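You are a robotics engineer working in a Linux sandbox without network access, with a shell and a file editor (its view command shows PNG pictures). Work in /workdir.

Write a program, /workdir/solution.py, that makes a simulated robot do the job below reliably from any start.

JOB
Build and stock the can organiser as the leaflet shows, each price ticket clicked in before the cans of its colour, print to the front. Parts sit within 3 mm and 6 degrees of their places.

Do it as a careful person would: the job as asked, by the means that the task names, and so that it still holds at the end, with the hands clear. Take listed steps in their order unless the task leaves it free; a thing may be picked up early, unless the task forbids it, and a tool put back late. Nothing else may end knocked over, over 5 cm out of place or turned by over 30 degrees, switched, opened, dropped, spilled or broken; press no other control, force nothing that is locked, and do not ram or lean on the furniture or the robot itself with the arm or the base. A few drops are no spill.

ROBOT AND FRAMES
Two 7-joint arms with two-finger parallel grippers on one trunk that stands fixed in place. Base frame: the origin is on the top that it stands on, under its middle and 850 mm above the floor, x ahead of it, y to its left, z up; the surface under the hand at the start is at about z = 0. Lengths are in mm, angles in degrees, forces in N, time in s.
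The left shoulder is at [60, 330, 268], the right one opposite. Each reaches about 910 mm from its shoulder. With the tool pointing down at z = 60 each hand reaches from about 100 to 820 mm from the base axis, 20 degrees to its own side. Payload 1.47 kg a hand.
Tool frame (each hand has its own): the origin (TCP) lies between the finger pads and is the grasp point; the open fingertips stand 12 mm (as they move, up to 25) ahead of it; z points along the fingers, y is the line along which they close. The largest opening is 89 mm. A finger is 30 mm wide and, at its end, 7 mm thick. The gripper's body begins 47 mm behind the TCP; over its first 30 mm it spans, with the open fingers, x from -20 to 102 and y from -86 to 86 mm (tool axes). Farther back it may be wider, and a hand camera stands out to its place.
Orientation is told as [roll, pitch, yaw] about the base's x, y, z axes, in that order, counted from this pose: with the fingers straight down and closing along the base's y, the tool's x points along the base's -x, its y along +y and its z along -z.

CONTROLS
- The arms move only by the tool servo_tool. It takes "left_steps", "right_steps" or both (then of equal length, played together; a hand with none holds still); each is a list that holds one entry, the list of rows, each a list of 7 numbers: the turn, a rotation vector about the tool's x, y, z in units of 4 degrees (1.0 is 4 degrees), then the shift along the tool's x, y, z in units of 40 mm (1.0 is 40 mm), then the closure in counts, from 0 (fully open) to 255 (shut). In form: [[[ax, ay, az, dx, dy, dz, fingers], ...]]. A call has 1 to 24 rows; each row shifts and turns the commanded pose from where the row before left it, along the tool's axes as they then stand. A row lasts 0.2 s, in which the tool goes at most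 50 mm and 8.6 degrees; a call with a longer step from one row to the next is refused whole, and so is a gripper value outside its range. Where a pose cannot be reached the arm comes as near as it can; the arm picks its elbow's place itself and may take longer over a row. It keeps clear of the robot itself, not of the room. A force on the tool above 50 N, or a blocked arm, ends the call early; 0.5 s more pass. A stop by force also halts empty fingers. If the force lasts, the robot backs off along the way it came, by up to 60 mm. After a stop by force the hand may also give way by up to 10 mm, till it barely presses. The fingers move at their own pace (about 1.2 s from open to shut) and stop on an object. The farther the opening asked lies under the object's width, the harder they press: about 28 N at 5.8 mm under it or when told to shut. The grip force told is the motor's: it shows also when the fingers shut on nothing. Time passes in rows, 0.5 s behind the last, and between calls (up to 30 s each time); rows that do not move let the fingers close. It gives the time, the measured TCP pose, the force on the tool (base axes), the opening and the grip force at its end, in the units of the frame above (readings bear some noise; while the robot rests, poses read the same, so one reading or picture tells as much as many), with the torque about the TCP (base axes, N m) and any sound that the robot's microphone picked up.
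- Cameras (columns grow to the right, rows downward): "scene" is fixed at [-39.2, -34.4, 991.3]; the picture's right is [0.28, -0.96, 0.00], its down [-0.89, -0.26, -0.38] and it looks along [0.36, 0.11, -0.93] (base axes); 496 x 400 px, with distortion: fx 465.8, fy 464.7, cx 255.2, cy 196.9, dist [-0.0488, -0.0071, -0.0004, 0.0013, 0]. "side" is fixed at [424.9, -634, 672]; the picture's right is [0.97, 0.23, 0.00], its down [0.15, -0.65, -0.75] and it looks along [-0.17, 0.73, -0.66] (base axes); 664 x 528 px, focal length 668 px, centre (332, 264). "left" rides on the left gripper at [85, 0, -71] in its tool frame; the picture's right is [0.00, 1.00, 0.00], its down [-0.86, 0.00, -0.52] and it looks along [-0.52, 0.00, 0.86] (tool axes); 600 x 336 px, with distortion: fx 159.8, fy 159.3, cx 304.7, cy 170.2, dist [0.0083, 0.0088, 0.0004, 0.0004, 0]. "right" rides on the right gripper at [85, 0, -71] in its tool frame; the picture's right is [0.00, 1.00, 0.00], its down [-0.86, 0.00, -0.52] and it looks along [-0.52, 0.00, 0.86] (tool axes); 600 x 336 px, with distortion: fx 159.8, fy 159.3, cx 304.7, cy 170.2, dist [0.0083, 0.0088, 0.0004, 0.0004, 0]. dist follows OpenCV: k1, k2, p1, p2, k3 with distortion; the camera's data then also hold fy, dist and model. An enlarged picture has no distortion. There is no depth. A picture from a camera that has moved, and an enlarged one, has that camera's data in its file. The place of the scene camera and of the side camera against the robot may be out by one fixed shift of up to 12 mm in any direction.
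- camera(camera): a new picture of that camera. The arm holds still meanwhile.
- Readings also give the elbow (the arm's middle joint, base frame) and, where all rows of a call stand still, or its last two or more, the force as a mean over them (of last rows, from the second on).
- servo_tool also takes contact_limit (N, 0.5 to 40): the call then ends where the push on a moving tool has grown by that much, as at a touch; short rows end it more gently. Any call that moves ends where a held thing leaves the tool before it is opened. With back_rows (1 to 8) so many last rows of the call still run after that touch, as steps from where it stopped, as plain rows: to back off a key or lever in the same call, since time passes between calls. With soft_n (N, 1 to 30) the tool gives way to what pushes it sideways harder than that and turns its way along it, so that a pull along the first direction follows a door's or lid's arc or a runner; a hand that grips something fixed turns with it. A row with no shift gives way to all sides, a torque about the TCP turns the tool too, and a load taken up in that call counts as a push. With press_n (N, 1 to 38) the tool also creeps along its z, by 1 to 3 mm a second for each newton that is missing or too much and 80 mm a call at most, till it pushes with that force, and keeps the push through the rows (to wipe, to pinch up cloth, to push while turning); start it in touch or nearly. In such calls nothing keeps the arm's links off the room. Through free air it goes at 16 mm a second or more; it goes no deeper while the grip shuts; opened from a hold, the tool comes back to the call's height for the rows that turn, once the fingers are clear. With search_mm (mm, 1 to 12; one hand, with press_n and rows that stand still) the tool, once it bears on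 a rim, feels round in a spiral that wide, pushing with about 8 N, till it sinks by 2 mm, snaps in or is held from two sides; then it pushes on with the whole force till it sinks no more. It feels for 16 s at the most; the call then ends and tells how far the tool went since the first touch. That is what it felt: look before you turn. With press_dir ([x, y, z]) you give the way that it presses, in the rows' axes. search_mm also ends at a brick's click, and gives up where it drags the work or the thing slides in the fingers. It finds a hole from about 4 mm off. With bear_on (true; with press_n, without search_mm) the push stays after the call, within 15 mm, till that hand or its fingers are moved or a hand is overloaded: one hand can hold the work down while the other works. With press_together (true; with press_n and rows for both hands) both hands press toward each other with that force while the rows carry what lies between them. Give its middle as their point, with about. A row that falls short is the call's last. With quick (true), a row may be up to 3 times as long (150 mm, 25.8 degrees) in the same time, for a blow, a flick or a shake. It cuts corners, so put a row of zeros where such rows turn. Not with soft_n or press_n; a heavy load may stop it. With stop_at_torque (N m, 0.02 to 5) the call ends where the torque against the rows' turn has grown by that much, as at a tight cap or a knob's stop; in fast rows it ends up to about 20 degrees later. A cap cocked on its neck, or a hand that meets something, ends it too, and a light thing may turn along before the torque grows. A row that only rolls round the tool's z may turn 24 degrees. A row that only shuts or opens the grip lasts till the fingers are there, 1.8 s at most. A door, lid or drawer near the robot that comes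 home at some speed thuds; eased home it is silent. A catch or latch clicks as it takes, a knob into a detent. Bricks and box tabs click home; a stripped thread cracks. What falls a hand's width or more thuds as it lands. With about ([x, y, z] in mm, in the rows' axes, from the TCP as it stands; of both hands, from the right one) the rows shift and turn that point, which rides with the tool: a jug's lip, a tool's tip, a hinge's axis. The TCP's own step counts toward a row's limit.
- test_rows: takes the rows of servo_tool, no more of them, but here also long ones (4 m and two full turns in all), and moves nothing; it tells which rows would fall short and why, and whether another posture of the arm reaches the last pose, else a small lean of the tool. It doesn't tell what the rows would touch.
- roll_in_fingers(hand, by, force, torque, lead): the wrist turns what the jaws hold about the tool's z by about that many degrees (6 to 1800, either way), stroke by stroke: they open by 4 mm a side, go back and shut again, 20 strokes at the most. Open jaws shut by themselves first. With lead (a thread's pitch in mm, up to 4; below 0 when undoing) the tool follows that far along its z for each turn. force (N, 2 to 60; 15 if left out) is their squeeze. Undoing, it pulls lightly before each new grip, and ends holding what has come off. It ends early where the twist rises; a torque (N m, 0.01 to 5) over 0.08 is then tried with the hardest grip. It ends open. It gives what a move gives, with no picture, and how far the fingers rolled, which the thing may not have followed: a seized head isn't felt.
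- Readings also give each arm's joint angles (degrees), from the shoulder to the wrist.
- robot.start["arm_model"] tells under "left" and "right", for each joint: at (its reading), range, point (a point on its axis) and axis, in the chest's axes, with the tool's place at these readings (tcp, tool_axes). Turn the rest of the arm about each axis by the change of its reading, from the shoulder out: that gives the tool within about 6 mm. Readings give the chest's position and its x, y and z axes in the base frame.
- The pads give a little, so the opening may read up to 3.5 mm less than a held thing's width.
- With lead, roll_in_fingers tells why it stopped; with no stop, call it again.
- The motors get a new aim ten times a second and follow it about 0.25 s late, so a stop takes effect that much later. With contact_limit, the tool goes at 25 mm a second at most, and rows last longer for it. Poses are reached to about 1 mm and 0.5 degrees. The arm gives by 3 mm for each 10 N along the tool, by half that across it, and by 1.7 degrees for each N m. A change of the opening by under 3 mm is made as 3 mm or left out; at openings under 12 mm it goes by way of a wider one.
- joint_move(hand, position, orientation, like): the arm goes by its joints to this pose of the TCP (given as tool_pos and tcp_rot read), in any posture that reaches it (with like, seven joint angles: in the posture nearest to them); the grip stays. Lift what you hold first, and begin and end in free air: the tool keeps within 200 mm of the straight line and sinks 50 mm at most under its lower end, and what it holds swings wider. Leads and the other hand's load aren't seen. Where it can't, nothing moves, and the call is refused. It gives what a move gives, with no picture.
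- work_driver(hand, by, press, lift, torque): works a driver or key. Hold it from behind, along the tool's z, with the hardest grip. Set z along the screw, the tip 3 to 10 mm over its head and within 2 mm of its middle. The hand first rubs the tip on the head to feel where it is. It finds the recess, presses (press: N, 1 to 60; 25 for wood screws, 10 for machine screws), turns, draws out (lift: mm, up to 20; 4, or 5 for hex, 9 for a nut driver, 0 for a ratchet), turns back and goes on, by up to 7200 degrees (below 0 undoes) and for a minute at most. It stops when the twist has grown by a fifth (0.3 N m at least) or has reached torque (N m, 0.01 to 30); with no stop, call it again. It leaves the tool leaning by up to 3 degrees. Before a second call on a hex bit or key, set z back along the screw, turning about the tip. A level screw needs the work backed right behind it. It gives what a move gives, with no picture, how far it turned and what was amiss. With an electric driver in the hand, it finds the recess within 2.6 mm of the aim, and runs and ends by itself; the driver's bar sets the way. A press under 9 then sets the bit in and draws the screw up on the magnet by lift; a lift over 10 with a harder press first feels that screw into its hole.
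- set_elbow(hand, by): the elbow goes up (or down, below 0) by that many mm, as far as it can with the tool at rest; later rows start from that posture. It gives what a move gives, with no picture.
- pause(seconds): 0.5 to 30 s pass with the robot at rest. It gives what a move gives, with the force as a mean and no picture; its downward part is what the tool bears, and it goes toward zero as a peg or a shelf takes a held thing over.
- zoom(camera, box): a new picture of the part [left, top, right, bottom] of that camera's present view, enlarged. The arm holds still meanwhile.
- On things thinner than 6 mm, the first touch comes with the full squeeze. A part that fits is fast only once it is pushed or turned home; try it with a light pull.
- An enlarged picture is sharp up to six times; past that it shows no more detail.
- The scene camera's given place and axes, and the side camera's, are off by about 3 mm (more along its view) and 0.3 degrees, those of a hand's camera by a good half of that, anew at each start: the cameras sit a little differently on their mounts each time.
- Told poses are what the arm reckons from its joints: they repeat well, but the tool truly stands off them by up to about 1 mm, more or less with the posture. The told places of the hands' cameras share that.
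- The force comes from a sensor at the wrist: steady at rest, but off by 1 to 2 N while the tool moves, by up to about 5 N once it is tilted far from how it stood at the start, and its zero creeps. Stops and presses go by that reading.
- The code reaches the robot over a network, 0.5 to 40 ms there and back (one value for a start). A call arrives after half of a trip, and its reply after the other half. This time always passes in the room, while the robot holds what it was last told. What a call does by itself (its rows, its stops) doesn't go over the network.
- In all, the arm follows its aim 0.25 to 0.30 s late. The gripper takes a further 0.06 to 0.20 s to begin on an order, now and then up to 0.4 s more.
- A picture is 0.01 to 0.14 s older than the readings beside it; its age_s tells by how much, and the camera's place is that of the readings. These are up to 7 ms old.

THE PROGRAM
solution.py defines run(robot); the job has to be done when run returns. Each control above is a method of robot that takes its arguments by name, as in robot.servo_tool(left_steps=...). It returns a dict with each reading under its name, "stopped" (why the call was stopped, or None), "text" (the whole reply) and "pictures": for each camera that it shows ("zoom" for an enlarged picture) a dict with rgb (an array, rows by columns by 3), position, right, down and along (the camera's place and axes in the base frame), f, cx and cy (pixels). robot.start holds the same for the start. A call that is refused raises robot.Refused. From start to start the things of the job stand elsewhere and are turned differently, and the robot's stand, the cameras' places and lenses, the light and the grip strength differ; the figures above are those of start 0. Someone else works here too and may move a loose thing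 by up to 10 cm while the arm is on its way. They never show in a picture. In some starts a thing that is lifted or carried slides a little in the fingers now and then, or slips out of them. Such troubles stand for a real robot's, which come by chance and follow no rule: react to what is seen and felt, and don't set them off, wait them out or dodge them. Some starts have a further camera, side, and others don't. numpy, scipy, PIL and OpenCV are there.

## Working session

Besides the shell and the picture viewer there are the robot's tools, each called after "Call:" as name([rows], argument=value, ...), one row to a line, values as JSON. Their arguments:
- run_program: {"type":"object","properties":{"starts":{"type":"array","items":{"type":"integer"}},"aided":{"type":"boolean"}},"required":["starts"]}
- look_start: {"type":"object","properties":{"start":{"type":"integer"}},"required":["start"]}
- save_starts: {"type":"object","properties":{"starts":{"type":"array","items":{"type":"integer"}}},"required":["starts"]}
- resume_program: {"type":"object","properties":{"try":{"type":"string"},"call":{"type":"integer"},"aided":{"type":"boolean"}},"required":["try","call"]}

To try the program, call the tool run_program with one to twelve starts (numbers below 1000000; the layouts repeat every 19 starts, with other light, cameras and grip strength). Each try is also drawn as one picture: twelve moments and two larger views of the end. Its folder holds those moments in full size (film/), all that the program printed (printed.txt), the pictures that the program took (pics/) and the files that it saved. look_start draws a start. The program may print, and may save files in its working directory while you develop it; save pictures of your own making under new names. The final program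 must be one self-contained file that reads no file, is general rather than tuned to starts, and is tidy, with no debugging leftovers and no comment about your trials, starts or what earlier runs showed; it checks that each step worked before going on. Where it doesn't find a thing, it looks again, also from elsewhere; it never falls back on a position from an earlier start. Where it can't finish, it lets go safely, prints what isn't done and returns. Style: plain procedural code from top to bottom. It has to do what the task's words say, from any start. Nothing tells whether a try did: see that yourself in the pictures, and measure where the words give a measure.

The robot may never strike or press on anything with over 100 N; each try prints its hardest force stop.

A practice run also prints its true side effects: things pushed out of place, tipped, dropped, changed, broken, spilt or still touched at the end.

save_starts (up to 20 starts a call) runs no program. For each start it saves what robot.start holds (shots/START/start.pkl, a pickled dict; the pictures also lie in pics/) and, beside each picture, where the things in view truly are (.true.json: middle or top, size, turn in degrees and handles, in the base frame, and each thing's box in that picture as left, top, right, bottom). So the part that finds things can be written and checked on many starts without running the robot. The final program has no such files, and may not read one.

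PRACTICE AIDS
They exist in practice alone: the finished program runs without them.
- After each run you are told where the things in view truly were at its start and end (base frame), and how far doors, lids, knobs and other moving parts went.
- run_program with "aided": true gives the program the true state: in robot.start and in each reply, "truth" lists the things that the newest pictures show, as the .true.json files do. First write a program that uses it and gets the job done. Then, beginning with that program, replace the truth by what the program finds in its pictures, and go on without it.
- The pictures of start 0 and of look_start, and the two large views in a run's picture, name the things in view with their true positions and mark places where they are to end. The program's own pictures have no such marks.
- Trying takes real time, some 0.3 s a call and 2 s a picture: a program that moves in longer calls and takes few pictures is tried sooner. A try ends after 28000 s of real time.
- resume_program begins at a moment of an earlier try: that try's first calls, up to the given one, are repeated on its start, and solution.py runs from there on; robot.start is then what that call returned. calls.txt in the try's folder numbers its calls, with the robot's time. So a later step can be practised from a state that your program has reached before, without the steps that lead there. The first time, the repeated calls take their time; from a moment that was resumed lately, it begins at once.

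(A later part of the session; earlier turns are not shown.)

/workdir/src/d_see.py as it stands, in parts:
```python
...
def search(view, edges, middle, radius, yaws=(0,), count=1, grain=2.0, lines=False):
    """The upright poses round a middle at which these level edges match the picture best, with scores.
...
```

```bash
cd /workdir && cp -r src src_bak_044 && grep -h -A3 "on the part" runs/0[34]*/log.txt | grep -E "on the part|pressed|dragged" | cut -c1-170 | head -60; echo; grep -h "spotted " runs/0[34]*/log.txt | grep -v "base spotted" | sed -E 's/ +/ /g' | cut -c1-200 | head -80
```

```text
2118 #1200 v246   on the part 5.3 (-1.0 -1.2 1.1)
2123 #1201 v246   dragged (-72.0 0.10 -8.7) (-0.20 -1.3 4.4)
 704 #471 v84   on the part 1.8 (0.10 1.3 1.2)
 708 #472 v84   dragged (0.20 -71.4 -3.4) (-1.0 4.4 6.8)
 194 #147 v37   on the part -1.2 (0.80 -0.40 0.70)
 202 #149 v37   dragged (12.6 -131.5 0.00) (1.3 1.7 5.1)
 241 #170 v42   on the part 0.11 (0.00 0.30 0.10)
 249 #172 v42   dragged (-35.2 -107.3 -2.2) (2.9 5.0 1.7)
 768 #457 v93   on the part -1.3 (0.00 0.20 0.30)
 776 #459 v93   dragged (-12.1 -132.0 -0.30) (2.3 3.2 5.8)
 822 #481 v98   on the part -0.53 (0.20 0.40 0.50)
 832 #483 v98   dragged (-56.1 -119.4 0.00) (6.3 4.6 6.9)
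 873 #502 v103   on the part -0.16 (-0.40 0.00 0.40)
 882 #504 v103   dragged (-72.9 -95.9 -1.8) (0.40 0.50 -0.10)
 183 #144 v35   on the part -0.10 (0.20 0.30 1.2)
 186 #145 v35   dragged (-36.4 -0.10 -12.5) (-0.20 0.30 -0.30)
 228 #168 v40   on the part -0.14 (-0.40 0.10 0.80)
 231 #169 v40   dragged (-35.6 0.50 -13.0) (-0.10 0.10 0.30)
 272 #192 v45   on the part 0.06 (-0.10 0.40 0.90)
 275 #193 v45   dragged (-35.2 0.10 -11.5) (-0.10 0.30 0.20)
 317 #215 v50   on the part 0.08 (0.40 0.50 1.0)
 319 #216 v50   dragged (-32.9 0.50 -10.8) (0.30 0.40 0.00)
 361 #238 v55   on the part -1.9 (0.20 0.40 1.1)
 364 #239 v55   dragged (-35.8 -0.10 -12.6) (-0.30 0.50 1.6)
 404 #261 v60   on the part -0.10 (0.20 0.40 0.90)
 407 #262 v60   dragged (-35.7 0.60 -12.6) (0.10 0.80 2.3)
 446 #284 v65   on the part -1.1 (0.20 0.80 0.70)
 449 #285 v65   dragged (-35.9 -0.30 -12.0) (-0.20 0.80 -0.30)
 489 #307 v70   on the part -0.50 (-0.10 1.0 1.1)
 492 #308 v70   dragged (-36.3 -0.30 -12.8) (-0.60 0.90 3.4)
 536 #332 v75   on the part 0.07 (-0.10 0.50 0.90)
 538 #333 v75   dragged (-35.3 0.80 -12.1) (0.60 1.0 4.0)
 580 #357 v80   on the part 0.13 (0.10 0.70 -0.30)
 583 #358 v80   dragged (-36.3 0.30 -12.8) (0.20 0.60 0.60)
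 623 #379 v85   on the part -0.07 (-0.30 0.20 1.0)
 626 #380 v85   dragged (-35.6 0.10 -11.6) (0.00 0.30 -0.20)
 807 #496 v107   on the part 0.61 (0.40 0.20 0.80)
 811 #497 v107   dragged (-36.5 36.3 -1.8) (-0.10 -1.5 6.1)
1077 #667 v132   on the part 1.2 (-0.90 2.1 1.1)
1082 #668 v132   dragged (-0.40 -70.8 -2.8) (-1.2 4.9 6.1)
 621 #446 v86   on the part -0.40 (0.40 2.0 1.1)
 623 #447 v86    pressed {'press_n': 8, 'bear_on': True} (355.3 249.5 57.7) (-1.6 -0.60 7.9) ()
 631 #449 v86   dragged (0.20 69.8 -18.7) (-0.10 -4.6 8.1)
 300 #233 v50   on the part 3.7 (0.40 0.60 0.70)
 301 #234 v50    pressed {'press_n': 8, 'bear_on': True} (226.0 344.2 44.8) (-0.40 -4.0 8.4) ()
 306 #235 v50   dragged (-29.0 1.0 -1.2) (5.0 -0.60 7.7)
 354 #263 v55   on the part 4.4 (0.30 0.30 0.50)
 356 #264 v55    pressed {'press_n': 8, 'bear_on': True} (208.7 341.4 43.4) (-0.90 -4.3 8.5) ()
 360 #265 v55   dragged (-0.10 35.5 0.20) (0.10 -2.5 7.8)
 413 #293 v60   on the part 2.2 (0.10 -0.30 2.0)
 415 #294 v60    pressed {'press_n': 8, 'bear_on': True} (209.8 353.0 48.2) (-0.30 0.60 7.1) ()
 419 #295 v60   dragged (0.30 34.2 -0.40) (1.3 -1.4 5.4)
 470 #336 v63   on the part -10.7 (-0.50 0.30 0.70)
 471 #337 v63    pressed {'press_n': 8, 'bear_on': True} (265.8 593.5 45.1) (-0.80 -1.3 7.6) ()
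 476 #338 v63   dragged (0.80 -34.3 -0.20) (-0.70 2.0 8.0)
 201 #153 v37   on the part -0.54 (-0.30 -1.0 0.90)
 203 #154 v37    pressed {'press_n': 8, 'bear_on': True} (153.2 216.7 43.4) (-1.4 -4.7 8.1) ()
 207 #155 v37   dragged (-35.2 0.10 -10.2) (0.20 0.70 -0.20)
 179 #138 v35   on the part -0.15 (0.40 1.1 0.40)
 181 #139 v35    pressed {'press_n': 8, 'bear_on': True} (409.0 344.2 28.1) (0.00 1.0 6.1) ()

 579 #420 v74 ~can spotted <414.4 15.9 0.0|0.0> 0.32 (blue blue black blue)
 579 #420 v74 ~can spotted <409.9 20.4 16.0|0.0> 0.57 (blue blue blue blue)
 579 #420 v74 ~can spotted <409.9 15.9 0.0|0.0> 0.46 (blue blue black blue)
 579 #420 v74 ~can spotted <412.9 20.4 16.0|0.0> 0.59 (blue blue blue blue)
 193 #157 v37 spotted low stop green <343.1 106.3 23.3|91.9> 0.28 tilt 5.7 (0.27 0.23 0.19 0.16 0.14 0.13 0.05 0.04 0.00 0.00 0.00 0.00 0.00 0.49 0.28 0.18 0.17 0.00)
 216 #169 v41 spotted low stop green <204.8 222.6 15.7|90.9> 0.38 tilt 0.99 (0.24 0.20 0.19 0.18 0.14 0.06 0.05 0.04 0.03 0.00 0.00 0.00 0.00 0.38 0.23 0.30 0.24 0.00)
 240 #182 v45 spotted low stop green <204.8 255.2 16.9|86.8> 0.43 tilt 5.2 (0.41 0.39 0.38 0.28 0.19 0.17 0.13 0.11 0.10 0.09 0.09 0.09 0.07 0.00 0.00 0.41 0.34 0.43 0.34 0.00)
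 265 #194 v49 spotted low stop green <205.9 273.3 20.4|94.3> 0.34 tilt 14.9 (0.17 0.16 0.16 0.14 0.14 0.14 0.13 0.13 0.07 0.06 0.00 0.00 0.00 0.27 0.34 0.14 0.12 0.00)
 298 #211 v53 spotted low stop green <354.8 14.6 21.0|91.6> 0.22 tilt 4.9 (0.15 0.14 0.11 0.11 0.10 0.10 0.07 0.00 0.00 0.00 0.00 0.00 0.00 0.00 0.18 0.14 0.21 0.22 0.00)
 329 #228 v57 spotted low stop green <24.9 214.5 18.7|26.8> 0.30 tilt 55.9 (0.30 0.28 0.26 0.24 0.22 0.19 0.18 0.17 0.17 0.15 0.15 0.10 0.09 0.05 0.00 0.29 0.28 0.28 0.26 0.00)
 354 #242 v61 spotted low stop green <513.0 34.0 3.7|77.9> 0.33 tilt 1.9 (0.28 0.25 0.24 0.24 0.24 0.20 0.18 0.17 0.08 0.06 0.06 0.05 0.05 0.05 0.00 0.33 0.19 0.24 0.23 0.00)
 108 #91 v27 spotted tall stop red <275.3 583.9 16.3|69.8> 0.88 tilt 96.2 (0.88 0.88 0.88 0.24 0.19 0.12 0.12 0.12 0.11 0.10 0.10 0.00 0.88 0.88 0.88 0.53 0.04)
 182 #154 v39 spotted tall stop red <241.8 192.2 20.5|-57.0> 0.92 tilt 90.0 true d(-0.50 -0.50 -0.50) yaw 0 tilt 89 (0.92 0.91 0.91 0.17 0.14 0.13 0.10 0.07 0.05 0.00 0.00 0.00 0.92 0.92 0.92 0.21 0.0
 354 #269 v56 spotted low stop green <250.8 185.4 19.9|-93.1> 0.96 tilt 90.9 true d(0.20 -0.20 -0.70) yaw 0 tilt 90 (0.96 0.95 0.95 0.34 0.31 0.30 0.19 0.18 0.17 0.15 0.12 0.07 0.00 0.00 0.95 0.95 0.9
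 540 #401 v77 spotted divider white <312.0 24.9 18.7|0.2> 0.63 tilt 0.60 true d(-17.2 0.00 -0.20) yaw 0 tilt 0 (0.63 0.62 0.59 0.40 0.36 0.36 0.36 0.35 0.32 0.32 0.29 0.28 0.22 0.18 0.16 0.71 0.95 0.6
 851 #530 v114 spotted ticket blue <122.6 91.5 4.9|-91.3> 0.74 tilt 90.2 (0.73 0.71 0.70 0.70 0.66 0.66 0.64 0.59 0.59 0.49 0.29 0.29 0.26 0.25 0.23 0.20 0.18 0.17 0.17 0.16 0.16 0.16 0.14 0.13 0.11 0
1181 #687 v136 spotted ticket orange <193.5 64.1 23.1|-89.7> 0.84 tilt 92.7 true d(29.5 -8.1 10.4) yaw 0 tilt 0 (0.84 0.84 0.84 0.83 0.73 0.72 0.70 0.69 0.58 0.51 0.46 0.30 0.29 0.25 0.24 0.24 0.24 0.
1361 #789 v149 spotted ticket black <215.6 133.5 20.6|15.8> 0.46 tilt 110.0 true d(15.2 -4.2 2.8) yaw -6 tilt 90 (0.42 0.41 0.41 0.40 0.34 0.33 0.31 0.31 0.29 0.29 0.28 0.28 0.28 0.28 0.25 0.25 0.25 0
1384 #802 v153 spotted ticket black <216.7 97.0 29.8|175.4> 0.49 tilt 90.7 true d(13.4 13.1 -9.7) yaw 13 tilt 90 (0.47 0.45 0.43 0.43 0.41 0.40 0.39 0.38 0.38 0.36 0.35 0.35 0.34 0.34 0.33 0.33 0.33 0
1434 #831 v159 spotted ticket black <217.2 97.3 32.1|175.8> 0.43 tilt 89.2 true d(13.2 12.7 -12.2) yaw 13 tilt 90 (0.43 0.42 0.41 0.38 0.34 0.33 0.32 0.32 0.31 0.31 0.30 0.29 0.28 0.27 0.26 0.25 0.24 
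1460 #844 v163 spotted ticket black <214.6 136.3 13.8|5.9> 0.54 tilt 97.0 true d(16.7 -6.4 7.4) yaw 3 tilt 90 (0.53 0.51 0.51 0.49 0.42 0.39 0.39 0.37 0.37 0.35 0.35 0.34 0.33 0.33 0.30 0.30 0.30 0.30
1510 #873 v169 spotted ticket black <215.5 136.6 19.4|11.6> 0.47 tilt 69.4 true d(14.4 -7.3 -2.9) yaw -2 tilt 90 (0.47 0.44 0.42 0.42 0.39 0.38 0.33 0.32 0.32 0.31 0.30 0.29 0.29 0.28 0.27 0.25 0.25 0
1535 #886 v173 spotted ticket black <214.4 136.9 14.9|8.3> 0.53 tilt 98.7 true d(16.7 -7.1 6.6) yaw 0 tilt 90 (0.52 0.50 0.49 0.45 0.45 0.41 0.39 0.37 0.37 0.36 0.34 0.31 0.31 0.31 0.31 0.30 0.30 0.29
1582 #914 v179 spotted ticket black <212.9 135.2 9.3|1.2> 0.49 tilt 92.4 true d(18.5 -5.2 11.1) yaw 7 tilt 90 (0.47 0.45 0.43 0.42 0.40 0.37 0.35 0.31 0.31 0.30 0.30 0.29 0.29 0.29 0.28 0.27 0.27 0.25
1631 #942 v185 spotted ticket black <217.3 130.3 27.8|-4.6> 0.49 tilt 95.7 true d(14.1 -0.30 -6.8) yaw 13 tilt 90 (0.48 0.45 0.41 0.41 0.40 0.37 0.36 0.33 0.31 0.31 0.31 0.30 0.30 0.29 0.28 0.28 0.28 
1681 #971 v191 spotted ticket black <215.5 138.0 20.2|13.5> 0.43 tilt 66.2 true d(14.5 -8.9 -4.2) yaw -4 tilt 90 (0.43 0.42 0.40 0.39 0.37 0.34 0.34 0.33 0.33 0.31 0.30 0.30 0.30 0.27 0.27 0.25 0.23 0
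1705 #984 v195 spotted ticket black <217.0 96.9 30.5|175.7> 0.52 tilt 90.2 true d(13.3 13.1 -10.4) yaw 13 tilt 90 (0.52 0.47 0.45 0.45 0.45 0.44 0.40 0.39 0.36 0.35 0.35 0.33 0.33 0.33 0.33 0.31 0.31 
1752 #1012 v201 spotted ticket black <217.4 97.3 32.4|176.8> 0.46 tilt 89.9 true d(13.1 12.7 -12.5) yaw 12 tilt 90 (0.46 0.45 0.41 0.40 0.38 0.37 0.36 0.33 0.33 0.33 0.32 0.31 0.31 0.30 0.30 0.25 0.25
1781 #1025 v205 spotted ticket black <217.0 97.2 31.4|175.9> 0.51 tilt 92.0 true d(13.2 12.8 -11.0) yaw 13 tilt 90 (0.51 0.49 0.48 0.47 0.44 0.41 0.40 0.38 0.37 0.36 0.35 0.34 0.34 0.34 0.33 0.31 0.30
1832 #1053 v211 spotted ticket black <216.1 137.9 25.3|11.9> 0.47 tilt 72.9 true d(14.1 -8.4 -8.2) yaw -2 tilt 90 (0.42 0.40 0.38 0.38 0.36 0.36 0.34 0.33 0.32 0.30 0.29 0.29 0.29 0.29 0.28 0.28 0.25 
1859 #1066 v215 spotted ticket black <215.5 136.5 17.1|6.9> 0.51 tilt 99.5 true d(15.8 -6.6 4.5) yaw 2 tilt 90 (0.51 0.47 0.46 0.45 0.45 0.45 0.43 0.40 0.39 0.38 0.37 0.37 0.36 0.35 0.33 0.33 0.33 0.3
1916 #1095 v221 spotted ticket black <216.0 135.4 14.2|1.4> 0.47 tilt 94.2 true d(15.5 -5.4 6.6) yaw 7 tilt 90 (0.46 0.43 0.41 0.38 0.38 0.37 0.37 0.34 0.34 0.31 0.30 0.30 0.30 0.29 0.29 0.26 0.26 0.2
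1942 #1108 v225 spotted ticket black <215.7 136.4 14.8|5.3> 0.57 tilt 98.8 true d(16.0 -6.6 6.7) yaw 3 tilt 90 (0.57 0.50 0.49 0.48 0.48 0.46 0.38 0.37 0.36 0.35 0.35 0.35 0.33 0.33 0.29 0.28 0.28 0.2
1990 #1136 v231 spotted ticket black <214.5 135.8 13.9|2.5> 0.44 tilt 91.7 true d(16.4 -5.8 6.4) yaw 6 tilt 90 (0.44 0.43 0.42 0.41 0.41 0.40 0.34 0.33 0.32 0.32 0.31 0.30 0.29 0.29 0.29 0.29 0.28 0.2
2014 #1149 v235 spotted ticket black <214.9 136.4 14.2|5.7> 0.56 tilt 96.8 true d(16.4 -6.5 7.0) yaw 3 tilt 90 (0.56 0.51 0.49 0.42 0.41 0.41 0.38 0.37 0.37 0.36 0.35 0.34 0.33 0.32 0.32 0.31 0.28 0.2
2063 #1177 v241 spotted ticket black <218.0 99.5 33.5|-178.2> 0.47 tilt 98.3 true d(12.8 10.6 -12.1) yaw 7 tilt 90 (0.46 0.45 0.41 0.39 0.38 0.31 0.31 0.30 0.29 0.29 0.28 0.28 0.27 0.27 0.26 0.26 0.24
2086 #1190 v245 spotted ticket black <215.0 137.0 15.2|7.2> 0.51 tilt 99.1 true d(16.4 -7.2 6.4) yaw 1 tilt 90 (0.51 0.49 0.46 0.46 0.45 0.42 0.38 0.37 0.37 0.36 0.36 0.35 0.34 0.32 0.31 0.30 0.29 0.2
2146 #1219 v250 spotted ticket black <134.3 117.7 14.1|88.2> 0.78 tilt 75.3 true d(33.0 1.6 0.40) yaw -78 tilt 92 (0.78 0.71 0.42 0.41 0.40 0.37 0.36 0.35 0.35 0.33 0.31 0.30 0.30 0.28 0.28 0.26 0.24 
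 154 #121 v29 spotted tall stop red <110.9 653.6 23.7|-5.4> 0.45 tilt 0.11 (0.45 0.36 0.34 0.33 0.23 0.19 0.14 0.14 0.14 0.11 0.10 0.08 0.00 0.44 0.37 0.28 0.39 0.00)
 176 #133 v33 spotted tall stop red <126.8 621.8 11.1|94.2> 0.35 tilt 2.7 (0.26 0.14 0.08 0.07 0.07 0.06 0.00 0.00 0.00 0.00 0.00 0.00 0.00 0.00 0.00 0.35 0.12 0.10 0.07 0.00)
 200 #145 v37 spotted tall stop red <302.7 304.4 22.1|71.3> 0.31 tilt 0.61 true d(16.3 -21.7 -3.6) yaw -68 tilt 0 (0.28 0.26 0.21 0.14 0.09 0.08 0.07 0.06 0.06 0.00 0.00 0.00 0.00 0.00 0.29 0.31 0.20 
 220 #155 v40 spotted tall stop red <139.9 696.2 17.5|89.9> 0.46 tilt 5.8 (0.45 0.37 0.33 0.26 0.23 0.23 0.22 0.19 0.18 0.05 0.00 0.00 0.00 0.46 0.32 0.30 0.27 0.00)
 236 #164 v43 spotted tall stop red <276.8 662.4 -3.4|90.2> 0.20 tilt 86.1 (0.20 0.18 0.16 0.15 0.09 0.08 0.08 0.00 0.00 0.00 0.00 0.00 0.00 0.20 0.20 0.16 0.15 0.00)
 266 #180 v47 spotted tall stop red <130.9 669.6 42.0|90.3> 0.31 tilt 1.4 (0.26 0.26 0.25 0.20 0.20 0.20 0.19 0.15 0.14 0.14 0.13 0.11 0.10 0.09 0.00 0.23 0.28 0.31 0.23 0.00)
 289 #192 v51 spotted tall stop red <349.7 285.2 19.0|3.6> 0.36 tilt 0.53 true d(-30.5 -2.4 -0.50) yaw 0 tilt 0 (0.34 0.26 0.19 0.18 0.11 0.11 0.07 0.07 0.00 0.00 0.00 0.00 0.00 0.00 0.00 0.36 0.24 0.
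 313 #204 v55 spotted tall stop red <397.6 287.6 18.4|-176.8> 0.40 tilt 0.97 true d(-12.0 -0.60 0.10) yaw 0 tilt 0 (0.32 0.16 0.12 0.10 0.09 0.08 0.07 0.07 0.06 0.05 0.05 0.04 0.04 0.03 0.00 0.40 0.15
 330 #211 v57 spotted tall stop red <205.1 435.0 27.0|88.9> 0.19 tilt 6.6 true d(-4.3 25.6 -28.2) yaw 1 tilt 0 (0.18 0.16 0.00 0.00 0.00 0.00 0.00 0.00 0.00 0.00 0.19 0.19 0.00 0.00 0.00)
 353 #220 v59 spotted tall stop red <566.7 658.4 26.1|85.6> 0.38 tilt 1.5 (0.37 0.28 0.27 0.27 0.20 0.18 0.18 0.15 0.14 0.08 0.00 0.38 0.28 0.28 0.27 0.00)
 371 #227 v61 spotted tall stop red <589.5 298.8 19.8|82.4> 0.44 tilt 8.0 (0.41 0.17 0.16 0.14 0.14 0.14 0.12 0.10 0.09 0.06 0.00 0.44 0.17 0.14 0.16 0.00)
 397 #240 v65 spotted tall stop red <351.5 284.2 19.0|2.1> 0.32 tilt 4.8 true d(-29.8 -1.1 -0.30) yaw 0 tilt 0 (0.26 0.24 0.23 0.23 0.22 0.22 0.22 0.20 0.14 0.10 0.10 0.09 0.06 0.06 0.00 0.24 0.24 0.3
 424 #252 v69 spotted tall stop red <341.4 283.9 19.4|2.1> 0.42 tilt 3.4 true d(-20.5 -1.3 -0.80) yaw 0 tilt 0 (0.34 0.33 0.23 0.23 0.18 0.17 0.15 0.14 0.13 0.13 0.12 0.06 0.00 0.00 0.00 0.33 0.42 0.2
 457 #270 v73 spotted tall stop red <198.2 325.5 25.2|88.2> 0.15 tilt 3.3 (0.11 0.09 0.09 0.09 0.07 0.04 0.04 0.00 0.00 0.00 0.00 0.00 0.00 0.00 0.00 0.14 0.15 0.11 0.13 0.00)
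 483 #279 v75 spotted tall stop red <341.3 397.7 30.3|-91.8> 0.30 tilt 90.6 true d(-24.8 -17.2 9.0) yaw -88 tilt 0 (0.30 0.30 0.29 0.21 0.20 0.18 0.17 0.17 0.15 0.10 0.00 0.30 0.24 0.29 0.17 0.00)
 508 #292 v79 spotted tall stop red <258.1 120.6 12.7|4.9> 0.46 tilt 14.4 (0.36 0.36 0.32 0.30 0.29 0.28 0.27 0.27 0.20 0.17 0.08 0.07 0.04 0.04 0.00 0.36 0.32 0.46 0.17 0.00)
 534 #304 v83 spotted tall stop red <272.8 28.8 34.8|172.1> 0.39 tilt 76.9 true d(4.8 17.8 29.8) yaw 32 tilt 0 (0.50 0.46 0.39 0.35 0.35 0.25 0.25 0.13 0.08 0.05 0.04 0.00 0.00 0.00 0.00 0.54 0.48 0.3
 559 #317 v87 spotted tall stop red <219.7 107.5 63.1|177.1> 0.33 tilt 153.1 (0.30 0.23 0.18 0.16 0.13 0.13 0.12 0.12 0.12 0.07 0.04 0.04 0.00 0.00 0.00 0.33 0.20 0.20 0.12 0.00)
 591 #331 v90 spotted tall stop red <517.4 233.3 31.7|65.8> 0.33 tilt 19.1 (0.24 0.24 0.24 0.23 0.19 0.16 0.13 0.11 0.09 0.08 0.07 0.06 0.00 0.33 0.25 0.24 0.28 0.00)
 619 #343 v94 spotted tall stop red <192.2 -128.7 -21.4|-89.1> 0.41 tilt 6.7 (0.41 0.36 0.36 0.27 0.26 0.24 0.21 0.16 0.10 0.09 0.08 0.07 0.05 0.05 0.00 0.40 0.32 0.33 0.38 0.00)
 645 #355 v98 spotted tall stop red <373.6 -84.4 19.0|137.5> 0.51 tilt 10.5 true d(10.3 23.0 21.1) yaw 42 tilt 0 (0.61 0.49 0.41 0.37 0.34 0.34 0.30 0.14 0.14 0.13 0.09 0.06 0.05 0.05 0.00 0.58 0.51 0
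 846 #461 v116 spotted low stop green <234.2 590.3 3.6|176.0> 0.83 tilt 92.8 true d(-0.30 -0.20 -0.90) yaw 0 tilt 90 (0.83 0.83 0.82 0.79 0.78 0.77 0.21 0.18 0.16 0.11 0.11 0.00 0.00 0.78 0.77 0.77 0.
1042 #597 v137 spotted divider white <332.2 252.6 18.5|98.2> 0.50 tilt 4.6 true d(3.1 -23.7 0.00) yaw 0 tilt 5 (0.49 0.48 0.38 0.37 0.34 0.33 0.33 0.24 0.24 0.20 0.19 0.19 0.18 0.16 0.13 0.50 0.48 0.3
1350 #745 v161 spotted ticket black <211.2 275.1 13.9|-80.8> 0.47 tilt 90.0 (0.47 0.41 0.40 0.33 0.32 0.31 0.29 0.29 0.28 0.28 0.26 0.26 0.26 0.25 0.25 0.25 0.25 0.23 0.22 0.21 0.21 0.20 0.18 0.17 0.1
1373 #758 v165 spotted ticket black <202.9 15.6 3.6|-90.0> 0.43 tilt 75.4 (0.40 0.38 0.38 0.35 0.35 0.32 0.30 0.29 0.29 0.25 0.25 0.23 0.23 0.23 0.22 0.21 0.21 0.21 0.21 0.20 0.20 0.17 0.17 0.16 0.14 
1405 #773 v169 spotted ticket black <144.2 -103.5 13.2|90.9> 0.35 tilt 25.7 (0.30 0.27 0.27 0.27 0.25 0.23 0.23 0.23 0.23 0.22 0.21 0.21 0.20 0.19 0.18 0.18 0.17 0.17 0.17 0.15 0.14 0.14 0.14 0.14 0.1
1433 #788 v173 spotted ticket black <143.2 357.9 28.7|126.5> 0.75 tilt 152.9 (0.75 0.49 0.49 0.39 0.39 0.37 0.36 0.36 0.35 0.34 0.32 0.31 0.29 0.28 0.26 0.26 0.25 0.25 0.25 0.25 0.25 0.24 0.24 0.23 0.
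 163 #132 v29 spotted tall stop red <122.2 -102.8 3.6|33.3> 0.92 tilt 90.2 true d(-0.10 -0.10 -1.4) yaw 0 tilt 90 (0.92 0.90 0.90 0.89 0.89 0.89 0.16 0.13 0.11 0.09 0.04 0.00 0.00 0.00 0.00 0.90 0.90 
 350 #252 v45 spotted low stop green <232.1 634.5 2.5|-165.8> 0.82 tilt 92.3 true d(0.50 -1.1 0.10) yaw 0 tilt 90 (0.82 0.82 0.82 0.81 0.41 0.32 0.28 0.23 0.12 0.11 0.09 0.00 0.00 0.82 0.81 0.81 0.81 
 386 #276 v50 spotted low stop green <237.7 637.5 1.2|-162.2> 0.88 tilt 91.3 true d(-0.10 -0.80 1.2) yaw 0 tilt 90 (0.88 0.87 0.87 0.86 0.57 0.57 0.49 0.30 0.29 0.20 0.17 0.87 0.87 0.87 0.87 0.87)
 426 #300 v55 spotted low stop green <242.0 640.6 2.0|-158.1> 0.93 tilt 90.6 true d(0.50 -0.50 0.20) yaw 0 tilt 90 (0.93 0.91 0.91 0.91 0.90 0.53 0.51 0.27 0.25 0.23 0.19 0.92 0.92 0.91 0.91 0.91)
 466 #324 v60 spotted low stop green <237.3 639.8 1.6|-160.8> 0.84 tilt 89.5 true d(0.60 -1.0 0.30) yaw -1 tilt 90 (0.84 0.84 0.82 0.78 0.56 0.55 0.53 0.32 0.23 0.20 0.10 0.84 0.84 0.84 0.84 0.84)
 509 #348 v65 spotted low stop green <233.0 640.3 0.8|-164.3> 0.92 tilt 91.1 true d(0.00 -1.8 1.5) yaw 0 tilt 90 (0.92 0.92 0.91 0.91 0.91 0.61 0.60 0.32 0.30 0.23 0.18 0.92 0.92 0.92 0.92 0.92)
 679 #465 v83 spotted divider white <411.9 620.5 18.6|177.5> 0.89 tilt 107.4 true d(0.10 -0.90 0.10) yaw 0 tilt 107 (0.89 0.88 0.58 0.55 0.54 0.37 0.31 0.23 0.18 0.18 0.16 0.16 0.13 0.88 0.88 0.88 0.8
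 725 #486 v88 spotted divider white <416.0 591.2 19.5|179.0> 0.97 tilt 91.0 true d(-0.30 0.30 -1.2) yaw 0 tilt 90 (0.97 0.97 0.97 0.97 0.95 0.95 0.31 0.25 0.23 0.22 0.21 0.17 0.12 0.09 0.07 0.97 0.97 
 914 #603 v103 spotted ticket orange <139.5 115.4 5.1|39.5> 0.86 tilt 93.6 (0.86 0.85 0.83 0.77 0.75 0.75 0.71 0.62 0.45 0.42 0.35 0.29 0.29 0.29 0.27 0.25 0.23 0.23 0.17 0.17 0.16 0.15 0.13 0.10 0.07
 173 #141 v36 spotted tall stop red <386.5 159.9 2.6|17.6> 0.85 tilt 90.7 true d(1.7 0.10 -0.20) yaw 0 tilt 90 (0.85 0.85 0.84 0.84 0.83 0.83 0.24 0.20 0.12 0.11 0.09 0.07 0.04 0.00 0.00 0.83 0.83 0.8
 225 #165 v41 spotted tall stop red <400.4 32.4 2.7|18.0> 0.86 tilt 89.0 true d(0.50 -0.50 -1.2) yaw 0 tilt 90 (0.86 0.85 0.85 0.85 0.85 0.84 0.29 0.15 0.10 0.07 0.07 0.07 0.07 0.03 0.00 0.85 0.85 0.8
 265 #185 v46 spotted tall stop red <370.7 -27.1 2.9|39.5> 0.88 tilt 90.4 true d(0.60 0.10 -0.70) yaw 0 tilt 90 (0.88 0.87 0.87 0.87 0.86 0.85 0.44 0.29 0.18 0.15 0.14 0.08 0.00 0.00 0.86 0.86 0.86 0.
 479 #283 v60 spotted low stop green <42.5 -103.5 3.1|177.0> 0.78 tilt 91.3 true d(0.70 0.60 -0.70) yaw 0 tilt 90 (0.78 0.78 0.78 0.77 0.32 0.32 0.12 0.11 0.10 0.09 0.07 0.07 0.06 0.00 0.00 0.77 0.77 
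 666 #411 v81 spotted divider white <191.4 23.7 15.5|77.0> 0.58 tilt 5.3 true d(6.7 21.0 3.1) yaw 0 tilt 6 (0.58 0.44 0.41 0.39 0.35 0.35 0.25 0.24 0.24 0.23 0.22 0.18 0.17 0.13 0.55 0.52 0.45 0.43 0.
 741 #451 v92 spotted divider white <356.5 32.3 3.0|75.4> 0.81 tilt 91.0 true d(1.8 -0.60 -0.70) yaw 0 tilt 90 (0.81 0.81 0.81 0.80 0.80 0.76 0.56 0.55 0.55 0.52 0.40 0.28 0.19 0.18 0.14 0.81 0.81 0.8
```

```bash
cd /workdir && python3 dev/taps.py 044 | cut -c1-330
```

```text
100 17 orange left lean OFF(-0.73 -1.4) (0,0.00)=1.7 P14(156.9 86.9 60.8)*
101 16 blue left ( IH(1.3 0.82) 0.90 H IH(2.5 1.4) 1.0 IH(0.59 0.23) 1.0 IH(0.16 0.34) 1.0 IH(0.10 0.10) 1.0 H H IH(2.5 2.9) 0.97 (0,0.00)=8.8 (1.3,0.00)=8.8 (-1.3,0.00)=8.2 (0,-1.4)=8.3 (0,1.4)=-1.3*
101 17 orange right lea OFF(0.66 0.16) (0,0.00)=1.6 P14(244.2 265.8 59.8)*
101 18 black right lean OFF(-0.24 2.2) (0,0.00)=9.6 (1.3,0.00)=9.5 (-1.3,0.00)=9.7 (0,-1.4)=-0.30*
102 16 blue left 0 OFF(1.4 -0.43) (0,0.00)=1.6 P14(235.8 32.7 60.9)*
102 17 orange left lean IH(1.1 0.30) 0.78 H IH(3.4 2.9) 0.58 (0,0.00)=9.1 (1.3,0.00)=-0.83*
102 17 orange left lean H H (0,0.00)=0.00*
102 18 black left  OFF(0.91 0.34) (0,0.00)=1.2 P14(229.2 165.5 60.5)*
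103 16 blue left 0 OFF(0.45 -2.8) (0,0.00)=9.8 (1.3,0.00)=9.8 (-1.3,0.00)=9.6 (0,-1.4)=9.6 (0,1.4)=9.4 (1.3,-1.4)=9.3 (-1.3,-1.4)=9.2 (1.3,1.4)=8.9 (-1.3,1.4)=8.6 (0,-2.8)=8.5 (0,2.8)=8.4 (1.3,-2.8)=8.1 (-1.3,-2.8)=7.8 (1.3,2.8)=7.9 (-1.3,2.8)=7.4 (0,-4.2)=7.5 (0,4.2)=7.1 (1.3,-4.2)=6.5 (1.3,4.2)=6.6 (-1.3,-4.2)=-2.5 P14(257.3 1
103 16 blue right  IH(0.79 2.1) 0.85 H IH(2.7 0.60) 0.83 H IH(2.9 2.9) 1.0 (0,0.00)=0.74 P14(261.1 190.8 60.7)*
103 17 orange left lean IH(1.1 0.54) 0.84 H IH(2.1 1.9) 1.0 (0,0.00)=8.8 (1.3,0.00)=8.6 (-1.3,0.00)=0.53 P14(261.8 256.9 61.2)*
103 18 black right lean OFF(-1.3 1.3) (0,0.00)=7.7 (1.3,0.00)=1.2 P14(258.2 322.9 60.1)*
106 16 blue left ( IH(1.4 5.0) 0.73 H IH(2.1 2.0) 0.54 H IH(1.5 2.6) 0.92 (0,0.00)=7.0 (1.3,0.00)=9.2 (-1.3,0.00)=8.9 C P10(238.5 47.8 69.9) P14(239.4 47.7 69.5) P22(240.3 47.1 68.4) P32(241.9 46.6 57.4) LOST
106 16 blue left ( IH(0.66 2.1) 0.97 H H IH(2.4 2.9) 0.99 (0,0.00)=-0.27*
106 17 orange left lean OFF(0.09 1.5) (0,0.00)=9.4 (1.3,0.00)=1.5 P14(243.9 111.5 60.7)*
106 18 black left  OFF(0.54 2.9) (0,0.00)=9.9 (1.3,0.00)=9.8 C P10(250.3 175.5 69.8) P14(250.8 175.4 69.7) P22(252.8 174.8 68.6) P32(253.8 174.6 60.6) LOST
108 16 blue right  OFF(0.32 1.4) (0,0.00)=8.0 (1.3,0.00)=10.0 (-1.3,0.00)=0.00*
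108 17 orange left lean OFF(-0.93 2.4) (0,0.00)=15.4 (1.3,0.00)=15.3 (-1.3,0.00)=15.3 C P10(262.5 151.2 75.2) P14(262.6 151.2 75.2) P22(263.1 147.5 74.3) P32(263.7 145.3 67.5) LOST
108 17 orange left lean IH(1.2 2.0) 0.96 H IH(2.5 1.0) 0.84 (0,0.00)=0.54 P14(266.2 143.0 59.5)*
108 18 black right lean IH(1.8 0.46) 0.84 STOP LOST
108 18 black left  IH(1.4 0.38) 0.95 H IH(3.4 3.2) 0.61 (0,0.00)=9.5 (1.3,0.00)=9.4 (-1.3,0.00)=9.3 (0,-1.4)=9.1 (0,1.4)=8.8 (1.3,-1.4)=8.4 (-1.3,-1.4)=8.1 (1.3,1.4)=7.7 (-1.3,1.4)=7.5 (0,-2.8)=7.0 (0,2.8)=6.8 (1.3,-2.8)=6.6 (-1.3,-2.8)=5.2 (1.3,2.8)=5.0 P10(201.0 144.9 65.6) P14(200.4 148.1 63.0) P22(200.5 149.3 61.1) P32(201.5
112 17 orange left lean OFF(0.54 3.0) (0,0.00)=9.8 (1.3,0.00)=9.7 (-1.3,0.00)=9.6 (0,-1.4)=7.0 (0,1.4)=9.3 (1.3,-1.4)=7.5 (-1.3,-1.4)=0.70 P14(249.5 257.3 59.6) P22(250.1 257.6 58.9) P32(251.9 257.6 53.7)
112 18 black left  IH(1.1 0.32) 0.67 H IH(2.7 0.54) 0.64 IH(1.7 0.74) 0.74 IH(0.70 0.17) 0.79 H IH(2.9 4.7) 0.80 H IH(0.94 1.6) 1.0 (0,0.00)=8.9 (1.3,0.00)=8.8 (-1.3,0.00)=8.8 (0,-1.4)=0.74 P14(246.7 322.9 59.9)*
113 17 orange right lea IH(0.66 0.37) 0.46 H IH(2.1 2.7) 0.98 H IH(2.0 3.0) 0.91 (0,0.00)=1.2 P14(252.3 129.6 60.4)*
116 16 blue left ( IH(0.51 2.2) 0.89 H IH(1.9 0.82) 0.86 H IH(1.3 2.9) 0.77 H IH(2.0 2.4) 0.95 (0,0.00)=-0.32*
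116 17 orange left lean OFF(1.3 2.9) (0,0.00)=9.8 (1.3,0.00)=9.8 (-1.3,0.00)=9.7 (0,-1.4)=9.8 (0,1.4)=9.7 (1.3,-1.4)=9.6 (-1.3,-1.4)=9.7 (1.3,1.4)=9.6 (-1.3,1.4)=9.5 (0,-2.8)=-0.60
116 18 black left  OFF(-0.20 -1.7) (0,0.00)=9.8 (1.3,0.00)=9.7 (-1.3,0.00)=9.6 (0,-1.4)=9.3 (0,1.4)=9.1 (1.3,-1.4)=9.1 (-1.3,-1.4)=9.0 (1.3,1.4)=0.60 P14(325.1 150.2 59.4)*
118 16 blue left ( IH(1.1 1.0) 0.53 H IH(1.9 2.7) 0.50 (0,0.00)=2.0 P14(241.3 198.5 58.8)*
118 16 blue right  H H (0,0.00)=1.3 P14(248.3 195.9 60.9) P22(248.6 195.7 58.6)*
118 18 black right lean OFF(-1.5 1.5) (0,0.00)=9.9 (1.3,0.00)=10.0 (-1.3,0.00)=9.9 (0,-1.4)=9.8 (0,1.4)=9.7 (1.3,-1.4)=0.70*
```

```bash
cd /workdir && for f in runs/04[2-4]*/log.txt; do grep -H " spotted " $f | grep -v "base spotted" | grep -v "can spotted" | sed -E 's/ +/ /g; s/runs\///; s/\/log.txt//' | python3 -c "
import sys,re
for l in sys.stdin:
    m=re.search(r'> \((\S+) (\S+)\) tilt (\S+)',l)
    if m and min(float(m.group(1)),float(m.group(2)))>0.44: print(l.split(' tilt')[0], m.group(3))
"; done; grep -n -B3 -A12 "on the part" runs/044_start109/log.txt | cut -c1-200 | head -40
```

```text
043_start100: 751 #522 v97 spotted ticket orange <127.3 126.8 4.6|-52.9> (0.74 0.77) 81.5
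043_start100: 829 #562 v103 spotted ticket orange <105.6 128.5 6.0|127.0> (0.86 0.84) 97.1
043_start100:1010 #667 v118 spotted ticket black <255.1 -41.2 23.1|-47.0> (0.50 0.46) 99.1
043_start100:1107 #711 v130 spotted ticket black <255.5 -41.1 19.1|-45.3> (0.49 0.49) 82.0
043_start101: 566 #425 v75 spotted ticket blue <218.0 218.6 15.2|160.7> (0.69 0.71) 84.4
043_start101: 639 #460 v80 spotted ticket blue <197.3 206.4 5.1|157.2> (0.74 0.72) 92.4
043_start101: 704 #494 v85 spotted ticket blue <200.5 154.9 4.8|-173.8> (0.69 0.72) 88.5
043_start102: 660 #497 v89 spotted ticket orange <272.7 74.9 43.3|10.3> (0.66 0.64) 89.9
043_start102: 711 #521 v94 spotted ticket orange <233.6 63.1 16.6|-164.8> (0.69 0.63) 94.7
043_start102: 854 #602 v106 spotted ticket black <398.8 -6.6 -3.0|-177.9> (0.71 0.47) 6.8
043_start102: 947 #648 v118 spotted ticket black <204.5 -157.4 14.8|-89.0> (0.66 0.56) 9.9
043_start102:1080 #731 v132 spotted ticket black <188.8 -84.0 20.9|-89.1> (0.65 0.76) 89.6
043_start102:1140 #763 v137 spotted ticket black <227.6 -174.9 20.5|-89.1> (0.62 0.72) 90.4
043_start106: 209 #170 v36 spotted low stop green <272.7 110.8 17.8|86.8> (0.95 0.80) 0.83
043_start106: 611 #453 v79 spotted ticket blue <234.9 -12.9 5.5|11.3> (0.75 0.74) 60.4
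043_start106: 666 #481 v84 spotted ticket blue <217.3 -9.2 4.2|-3.7> (0.65 0.76) 79.4
043_start106: 886 #615 v103 spotted ticket black <397.3 -244.7 19.5|-69.3> (0.86 0.77) 89.3
043_start108: 827 #573 v111 spotted ticket blue <58.6 -168.9 4.9|59.3> (0.77 0.80) 87.0
043_start108: 895 #610 v117 spotted ticket blue <341.9 -128.8 14.8|-89.4> (0.74 0.82) 89.2
043_start108: 950 #633 v120 spotted ticket blue <391.7 -140.3 -1.7|84.4> (0.80 0.56) 87.0
043_start108:1029 #668 v125 spotted ticket blue <399.4 -132.6 5.0|-87.6> (0.69 0.76) 91.2
043_start108:1101 #694 v130 spotted ticket blue <467.3 -102.7 4.1|98.8> (0.77 0.84) 80.6
043_start108:1175 #733 v136 spotted ticket blue <468.7 -80.6 5.4|-82.9> (0.75 0.85) 94.0
043_start108:1242 #766 v141 spotted ticket blue <465.1 -81.2 6.0|97.4> (0.75 0.86) 92.7
043_start108:1301 #795 v146 spotted ticket blue <465.3 -81.5 4.9|97.9> (0.75 0.87) 90.5
043_start108:1350 #819 v149 spotted ticket blue <461.7 -99.7 5.0|91.1> (0.77 0.75) 83.6
043_start108:1402 #850 v154 spotted ticket blue <461.2 -100.0 3.3|91.3> (0.84 0.87) 81.5
043_start108:1468 #885 v160 spotted ticket blue <464.4 -78.9 6.6|-90.0> (0.80 0.82) 95.1
043_start108:1522 #914 v165 spotted ticket blue <464.0 -78.8 6.4|-90.5> (0.72 0.87) 92.8
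043_start108:1569 #942 v171 spotted ticket blue <343.7 113.4 19.4|-0.4> (0.84 0.85) 84.4
043_start109: 762 #530 v95 spotted ticket orange <225.3 -172.2 20.7|94.6> (0.78 0.86) 84.8
043_start109: 940 #630 v105 spotted ticket black <268.8 53.5 16.9|-91.0> (0.60 0.49) 92.4
043_start110: 699 #502 v90 spotted ticket orange <179.8 -271.7 0.3|-113.8> (0.72 0.70) 0.73
043_start112: 632 #465 v81 spotted ticket orange <288.1 123.8 22.8|-81.3> (0.84 0.86) 95.3
043_start112: 799 #567 v92 spotted ticket black <198.7 178.1 4.0|88.5> (0.60 0.66) 100.8
044_start100: 90 #84 v24 spotted tall stop red <315.6 443.1 30.4|-42.6> (0.94 0.83) 90.2
044_start100: 171 #142 v35 spotted tall stop red <297.1 456.9 18.1|165.1> (0.88 0.87) 90.0
044_start100: 210 #162 v40 spotted tall stop red <284.3 456.5 17.8|-9.0> (0.89 0.82) 90.0
044_start100: 264 #191 v45 spotted tall stop red <281.7 438.8 18.1|-6.9> (0.88 0.85) 90.0
044_start100: 305 #213 v50 spotted tall stop red <288.8 436.8 18.3|3.7> (0.93 0.88) 90.0
044_start100: 349 #242 v56 spotted tall stop red <338.8 -34.0 25.3|-38.8> (0.89 0.85) 104.6
044_start100: 396 #269 v61 spotted tall stop red <365.3 -3.3 17.0|-27.3> (0.96 0.88) 98.4
044_start100:1035 #700 v122 spotted ticket black <178.7 5.8 17.0|4.9> (0.58 0.46) 92.7
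044_start101: 549 #411 v74 spotted ticket blue <151.0 56.2 4.0|104.1> (0.77 0.82) 90.0
044_start102: 587 #437 v76 spotted ticket orange <278.6 -54.4 20.2|62.6> (0.78 0.75) 90.0
044_start103: 727 #542 v80 spotted ticket blue <253.6 190.7 22.2|-89.7> (0.65 0.74) 90.0
044_start103: 875 #635 v91 spotted ticket orange <302.3 87.3 20.2|113.9> (0.80 0.78) 90.0
044_start106: 205 #167 v36 spotted low stop green <262.5 114.8 20.1|57.2> (0.96 0.87) 90.0
044_start106: 335 #254 v49 spotted divider white <383.0 441.8 18.1|-2.0> (0.90 0.86) 90.0
044_start106: 755 #528 v91 spotted ticket blue <151.5 -182.1 3.9|-41.0> (0.79 0.84) 90.0
044_start106: 908 #623 v102 spotted ticket blue <246.9 45.7 25.2|-93.2> (0.72 0.77) 38.5
044_start108: 681 #498 v83 spotted ticket orange <268.7 136.2 22.5|7.2> (0.71 0.72) 129.2
044_start108: 786 #570 v93 spotted ticket black <174.7 134.7 21.9|134.9> (0.51 0.54) 90.0
044_start108: 853 #605 v99 spotted ticket black <282.7 11.7 19.6|-176.7> (0.72 0.73) 90.0
044_start109: 221 #164 v36 spotted low stop green <234.8 238.9 13.8|-90.1> (0.78 0.62) 88.8
044_start109: 266 #191 v42 spotted low stop green <492.8 93.7 21.0|-91.5> (0.49 0.51) 33.5
044_start112: 430 #328 v66 spotted tall stop red <391.9 190.3 17.9|-91.5> (0.96 0.85) 0.84
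044_start112: 761 #553 v95 spotted ticket black <197.3 134.1 3.7|20.6> (0.69 0.69) 90.0
044_start113: 702 #494 v82 spotted ticket orange <110.9 -256.2 4.1|-104.5> (0.74 0.78) 90.0
044_start113: 782 #531 v87 spotted ticket orange <76.7 -221.2 4.6|-104.9> (0.74 0.77) 90.0
044_start116: 619 #436 v76 spotted ticket blue <74.1 -234.3 4.2|-175.5> (0.75 0.72) 90.0
044_start116: 677 #463 v81 spotted ticket blue <97.2 -200.4 4.2|-175.4> (0.80 0.86) 90.0
044_start118: 574 #426 v75 spotted ticket blue <291.8 127.4 12.1|-71.8> (0.86 0.83) 80.6
126- 333 #234 v48   drag path drawing ((0 0) (0 12) (0 24) (0 36) (0 48) (0 60) (0 72) (0 84) (0 96) (-12 108) (-12 120) (-12 132) (-12 144) (-12 156) (-12 168) (-12 180) (-12 192) (-12 204) (0 216) (
127- 333 #234 v48 5 low stop green right lean drawing cost 13.8 TIGHT None
128- 366 #239 v49   seen None 0.17 False False 
129: 373 #241 v49   on the part -13.4 (-2.9 -1.2 1.6)
130- 375 #242 v49    pressed {'press_n': 8, 'bear_on': True} (490.7 90.9 62.4) (-3.0 -1.4 1.4) ()
131- 379 #245 v49 STOP servo_tool stopped in row 3 (right hand): the arm was blocked (forearm on something outside); the commanded pose is now t
132- 381 #246 v49 STOP servo_tool stopped in row 6 (right hand): the arm was blocked (forearm on something outside); the commanded pose is now t
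133- 383 #247 v49 STOP servo_tool stopped in row 7 (right hand): the arm was blocked (forearm on something outside); the commanded pose is now t
134- 386 #248 v49 STOP servo_tool stopped in row 11 (right hand): the arm was blocked (forearm on something outside); the commanded pose is now 
135- 388 #249 v49   dragged (-1.2 89.4 -37.8) (-2.0 -1.4 -0.40)
136- 391 #251 v49 LOST low stop green <492.8 93.7 21.0|-91.5> (493.6 194.0 -0.14) ()
137- 414 #268 v53 spotted low stop green <492.8 93.7 21.0|-91.5> (0.00 0.00) tilt 33.5  ((0.00 0.00) (0.00 0.00))
138- 435 #283 v57 spotted low stop green <492.8 93.7 21.0|-91.5> (0.00 0.00) tilt 33.5  ((0.00 0.00) (0.00 0.00))
139- 455 #296 v61 spotted low stop green <407.2 242.8 28.3|86.6> (0.23 0.24) tilt 6.7  ((0.23 0.24) (0.00 0.00) (0.00 0.00))
140- 475 #309 v65 spotted low stop green <424.4 192.4 20.3|89.3> (0.30 0.15) tilt 11.3  ((0.30 0.15) (0.11 0.10) (0.15 0.00) (0.00 0.00) (0.00 0.00))
141- 495 #322 v69 spotted low stop green <423.5 165.9 20.5|89.6> (0.40 0.25) tilt 7.8  ((0.40 0.25) (0.27 0.22) (0.25 0.22) (0.32 0.02) (0.29 0.03) (0.16 0.13) (0.27 0.00) (0.24 0.00))
```

```bash
cd /workdir && sed -n '/^def is_vacant/,/^def spot_part/p' src/d_see.py
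```

```text
def is_vacant(cell, kind, pose):
    """Whether a part at this pose would lie outside of the furniture and the known parts."""
    width, thickness, height = SIZES[kind]
    points = list(product(np.linspace(-0.4, 0.4, 5) * width, (0,), np.linspace(0.2, 0.8, 3) * height))
    blocks = furniture_blocks(cell, -thickness) + [part_block(part) for part in cell.parts]
    room = gaps(blocks, transform(pose, points)[:, None], np.zeros(1))
    return np.median(room.min(1)) > 2.5


def likely_poses(cell, views, part, middle):
    """Where round a middle a plate or ticket may lie or stand."""
    poses = search_freely(views, part, [item for item in cell.parts if item.colour == part.colour], middle)
    for view, z in zip(views, (CARRIER_TOP, CARRIER_TOP + TAB_DEPTH) * 2):
        standing = search(view, top_edges(part.kind, part.colour), np.r_[middle[:2], z], 130, range(0, 180, 3), 5)
        poses += [pose for pose, _ in standing if all(apart(pose, item.pose)[0] > 22 for item in cell.parts)][:2]
    # Of a ticket that lies on its back, the label shows more than the body.
    on_back = shift(z=SIZES["ticket"][1] / 2) @ turn("x", -90) @ shift(z=-SIZES["ticket"][2] / 2)
    face = profile("ticket")[::-1] + (0, LABEL[0, 1], 0)
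    edges = carried(on_back, np.r_[edge_points(LABEL, "white", 2), edge_points(face, part.colour, 3)]).round(6)
    for view, z in zip(views, (0, CARRIER_TOP) * 2) if part.kind == "ticket" else ():
        lying = search(view, edges, np.r_[middle[:2], z], 130, range(0, 360, 6), 2, grain=1.5)
        poses += [pose @ on_back for pose, _ in lying]
    return poses + [part.pose]


def support(views, part, pose):
    """How well the views bear a pose out: by the edges along the part's width or height, whichever do less."""
    # A few edge points may agree by chance.
    agreeing = {0: [False] * 12, 2: [False] * 12}
    for view, axis in product(views, agreeing):
        edges = part_edges(view, pose, part.kind, part.colour)
        edges = edges[np.abs(edges[:, 3 + axis]) > 0.9]
        if len(edges):
            measured = measure_edges(view, pose, edges, 1.2)
            agreeing[axis] += list((np.abs(edge_errors(view, pose, measured)) < 1.1) & (measured[3] > 0.2))
    return min(map(np.mean, agreeing.values()))


def fit_at_rest(cell, views, part, pose):
    """Fit a plate or ticket. One that nearly lies flat on the ground, or nearly stands, is made to do so."""
    pose, share = fit_freely(views, part, pose, (5, 2.5, 1.2))
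    found = imagine(part, pose=pose)
    drop = middle_of(found)[2] - ground_under(cell, middle_of(found)) - SIZES[part.kind][1] / 2
    if np.ptp(transform(pose, profile(part.kind))[:, 2]) < 11 and abs(drop) < 0.7 * SIZES[part.kind][1]:
        return fit_freely(views, part, shift(z=-drop) @ laid_flat(found), (5, 2.5, 1.2), (6, 0.4, 6, 0, 12, 0))
    if part.kind == "ticket" and tilt_of(pose) < 14:
        return fit_freely(views, part, levelled(pose), (5, 2.5, 1.2), (6, 6, 6, 0, 0, 12))
    return pose, share


def spot_label(views, slot):
    """The pose of a ticket whose label these views show over a slot, or None."""
    views = [view for view in views if facing(view, slot) > 0.15]
    if not views:
        return None
    edges = edge_points(LABEL, "white", 2)
    pose, share = fit_pose(views, slot @ shift(z=4), lambda *_: edges, (0.5, 0.5, 4, 1, 1, 1), (3, 1.2))
    return pose if share > 0.7 else None


def spot_part(cell, views, part, middle):
```

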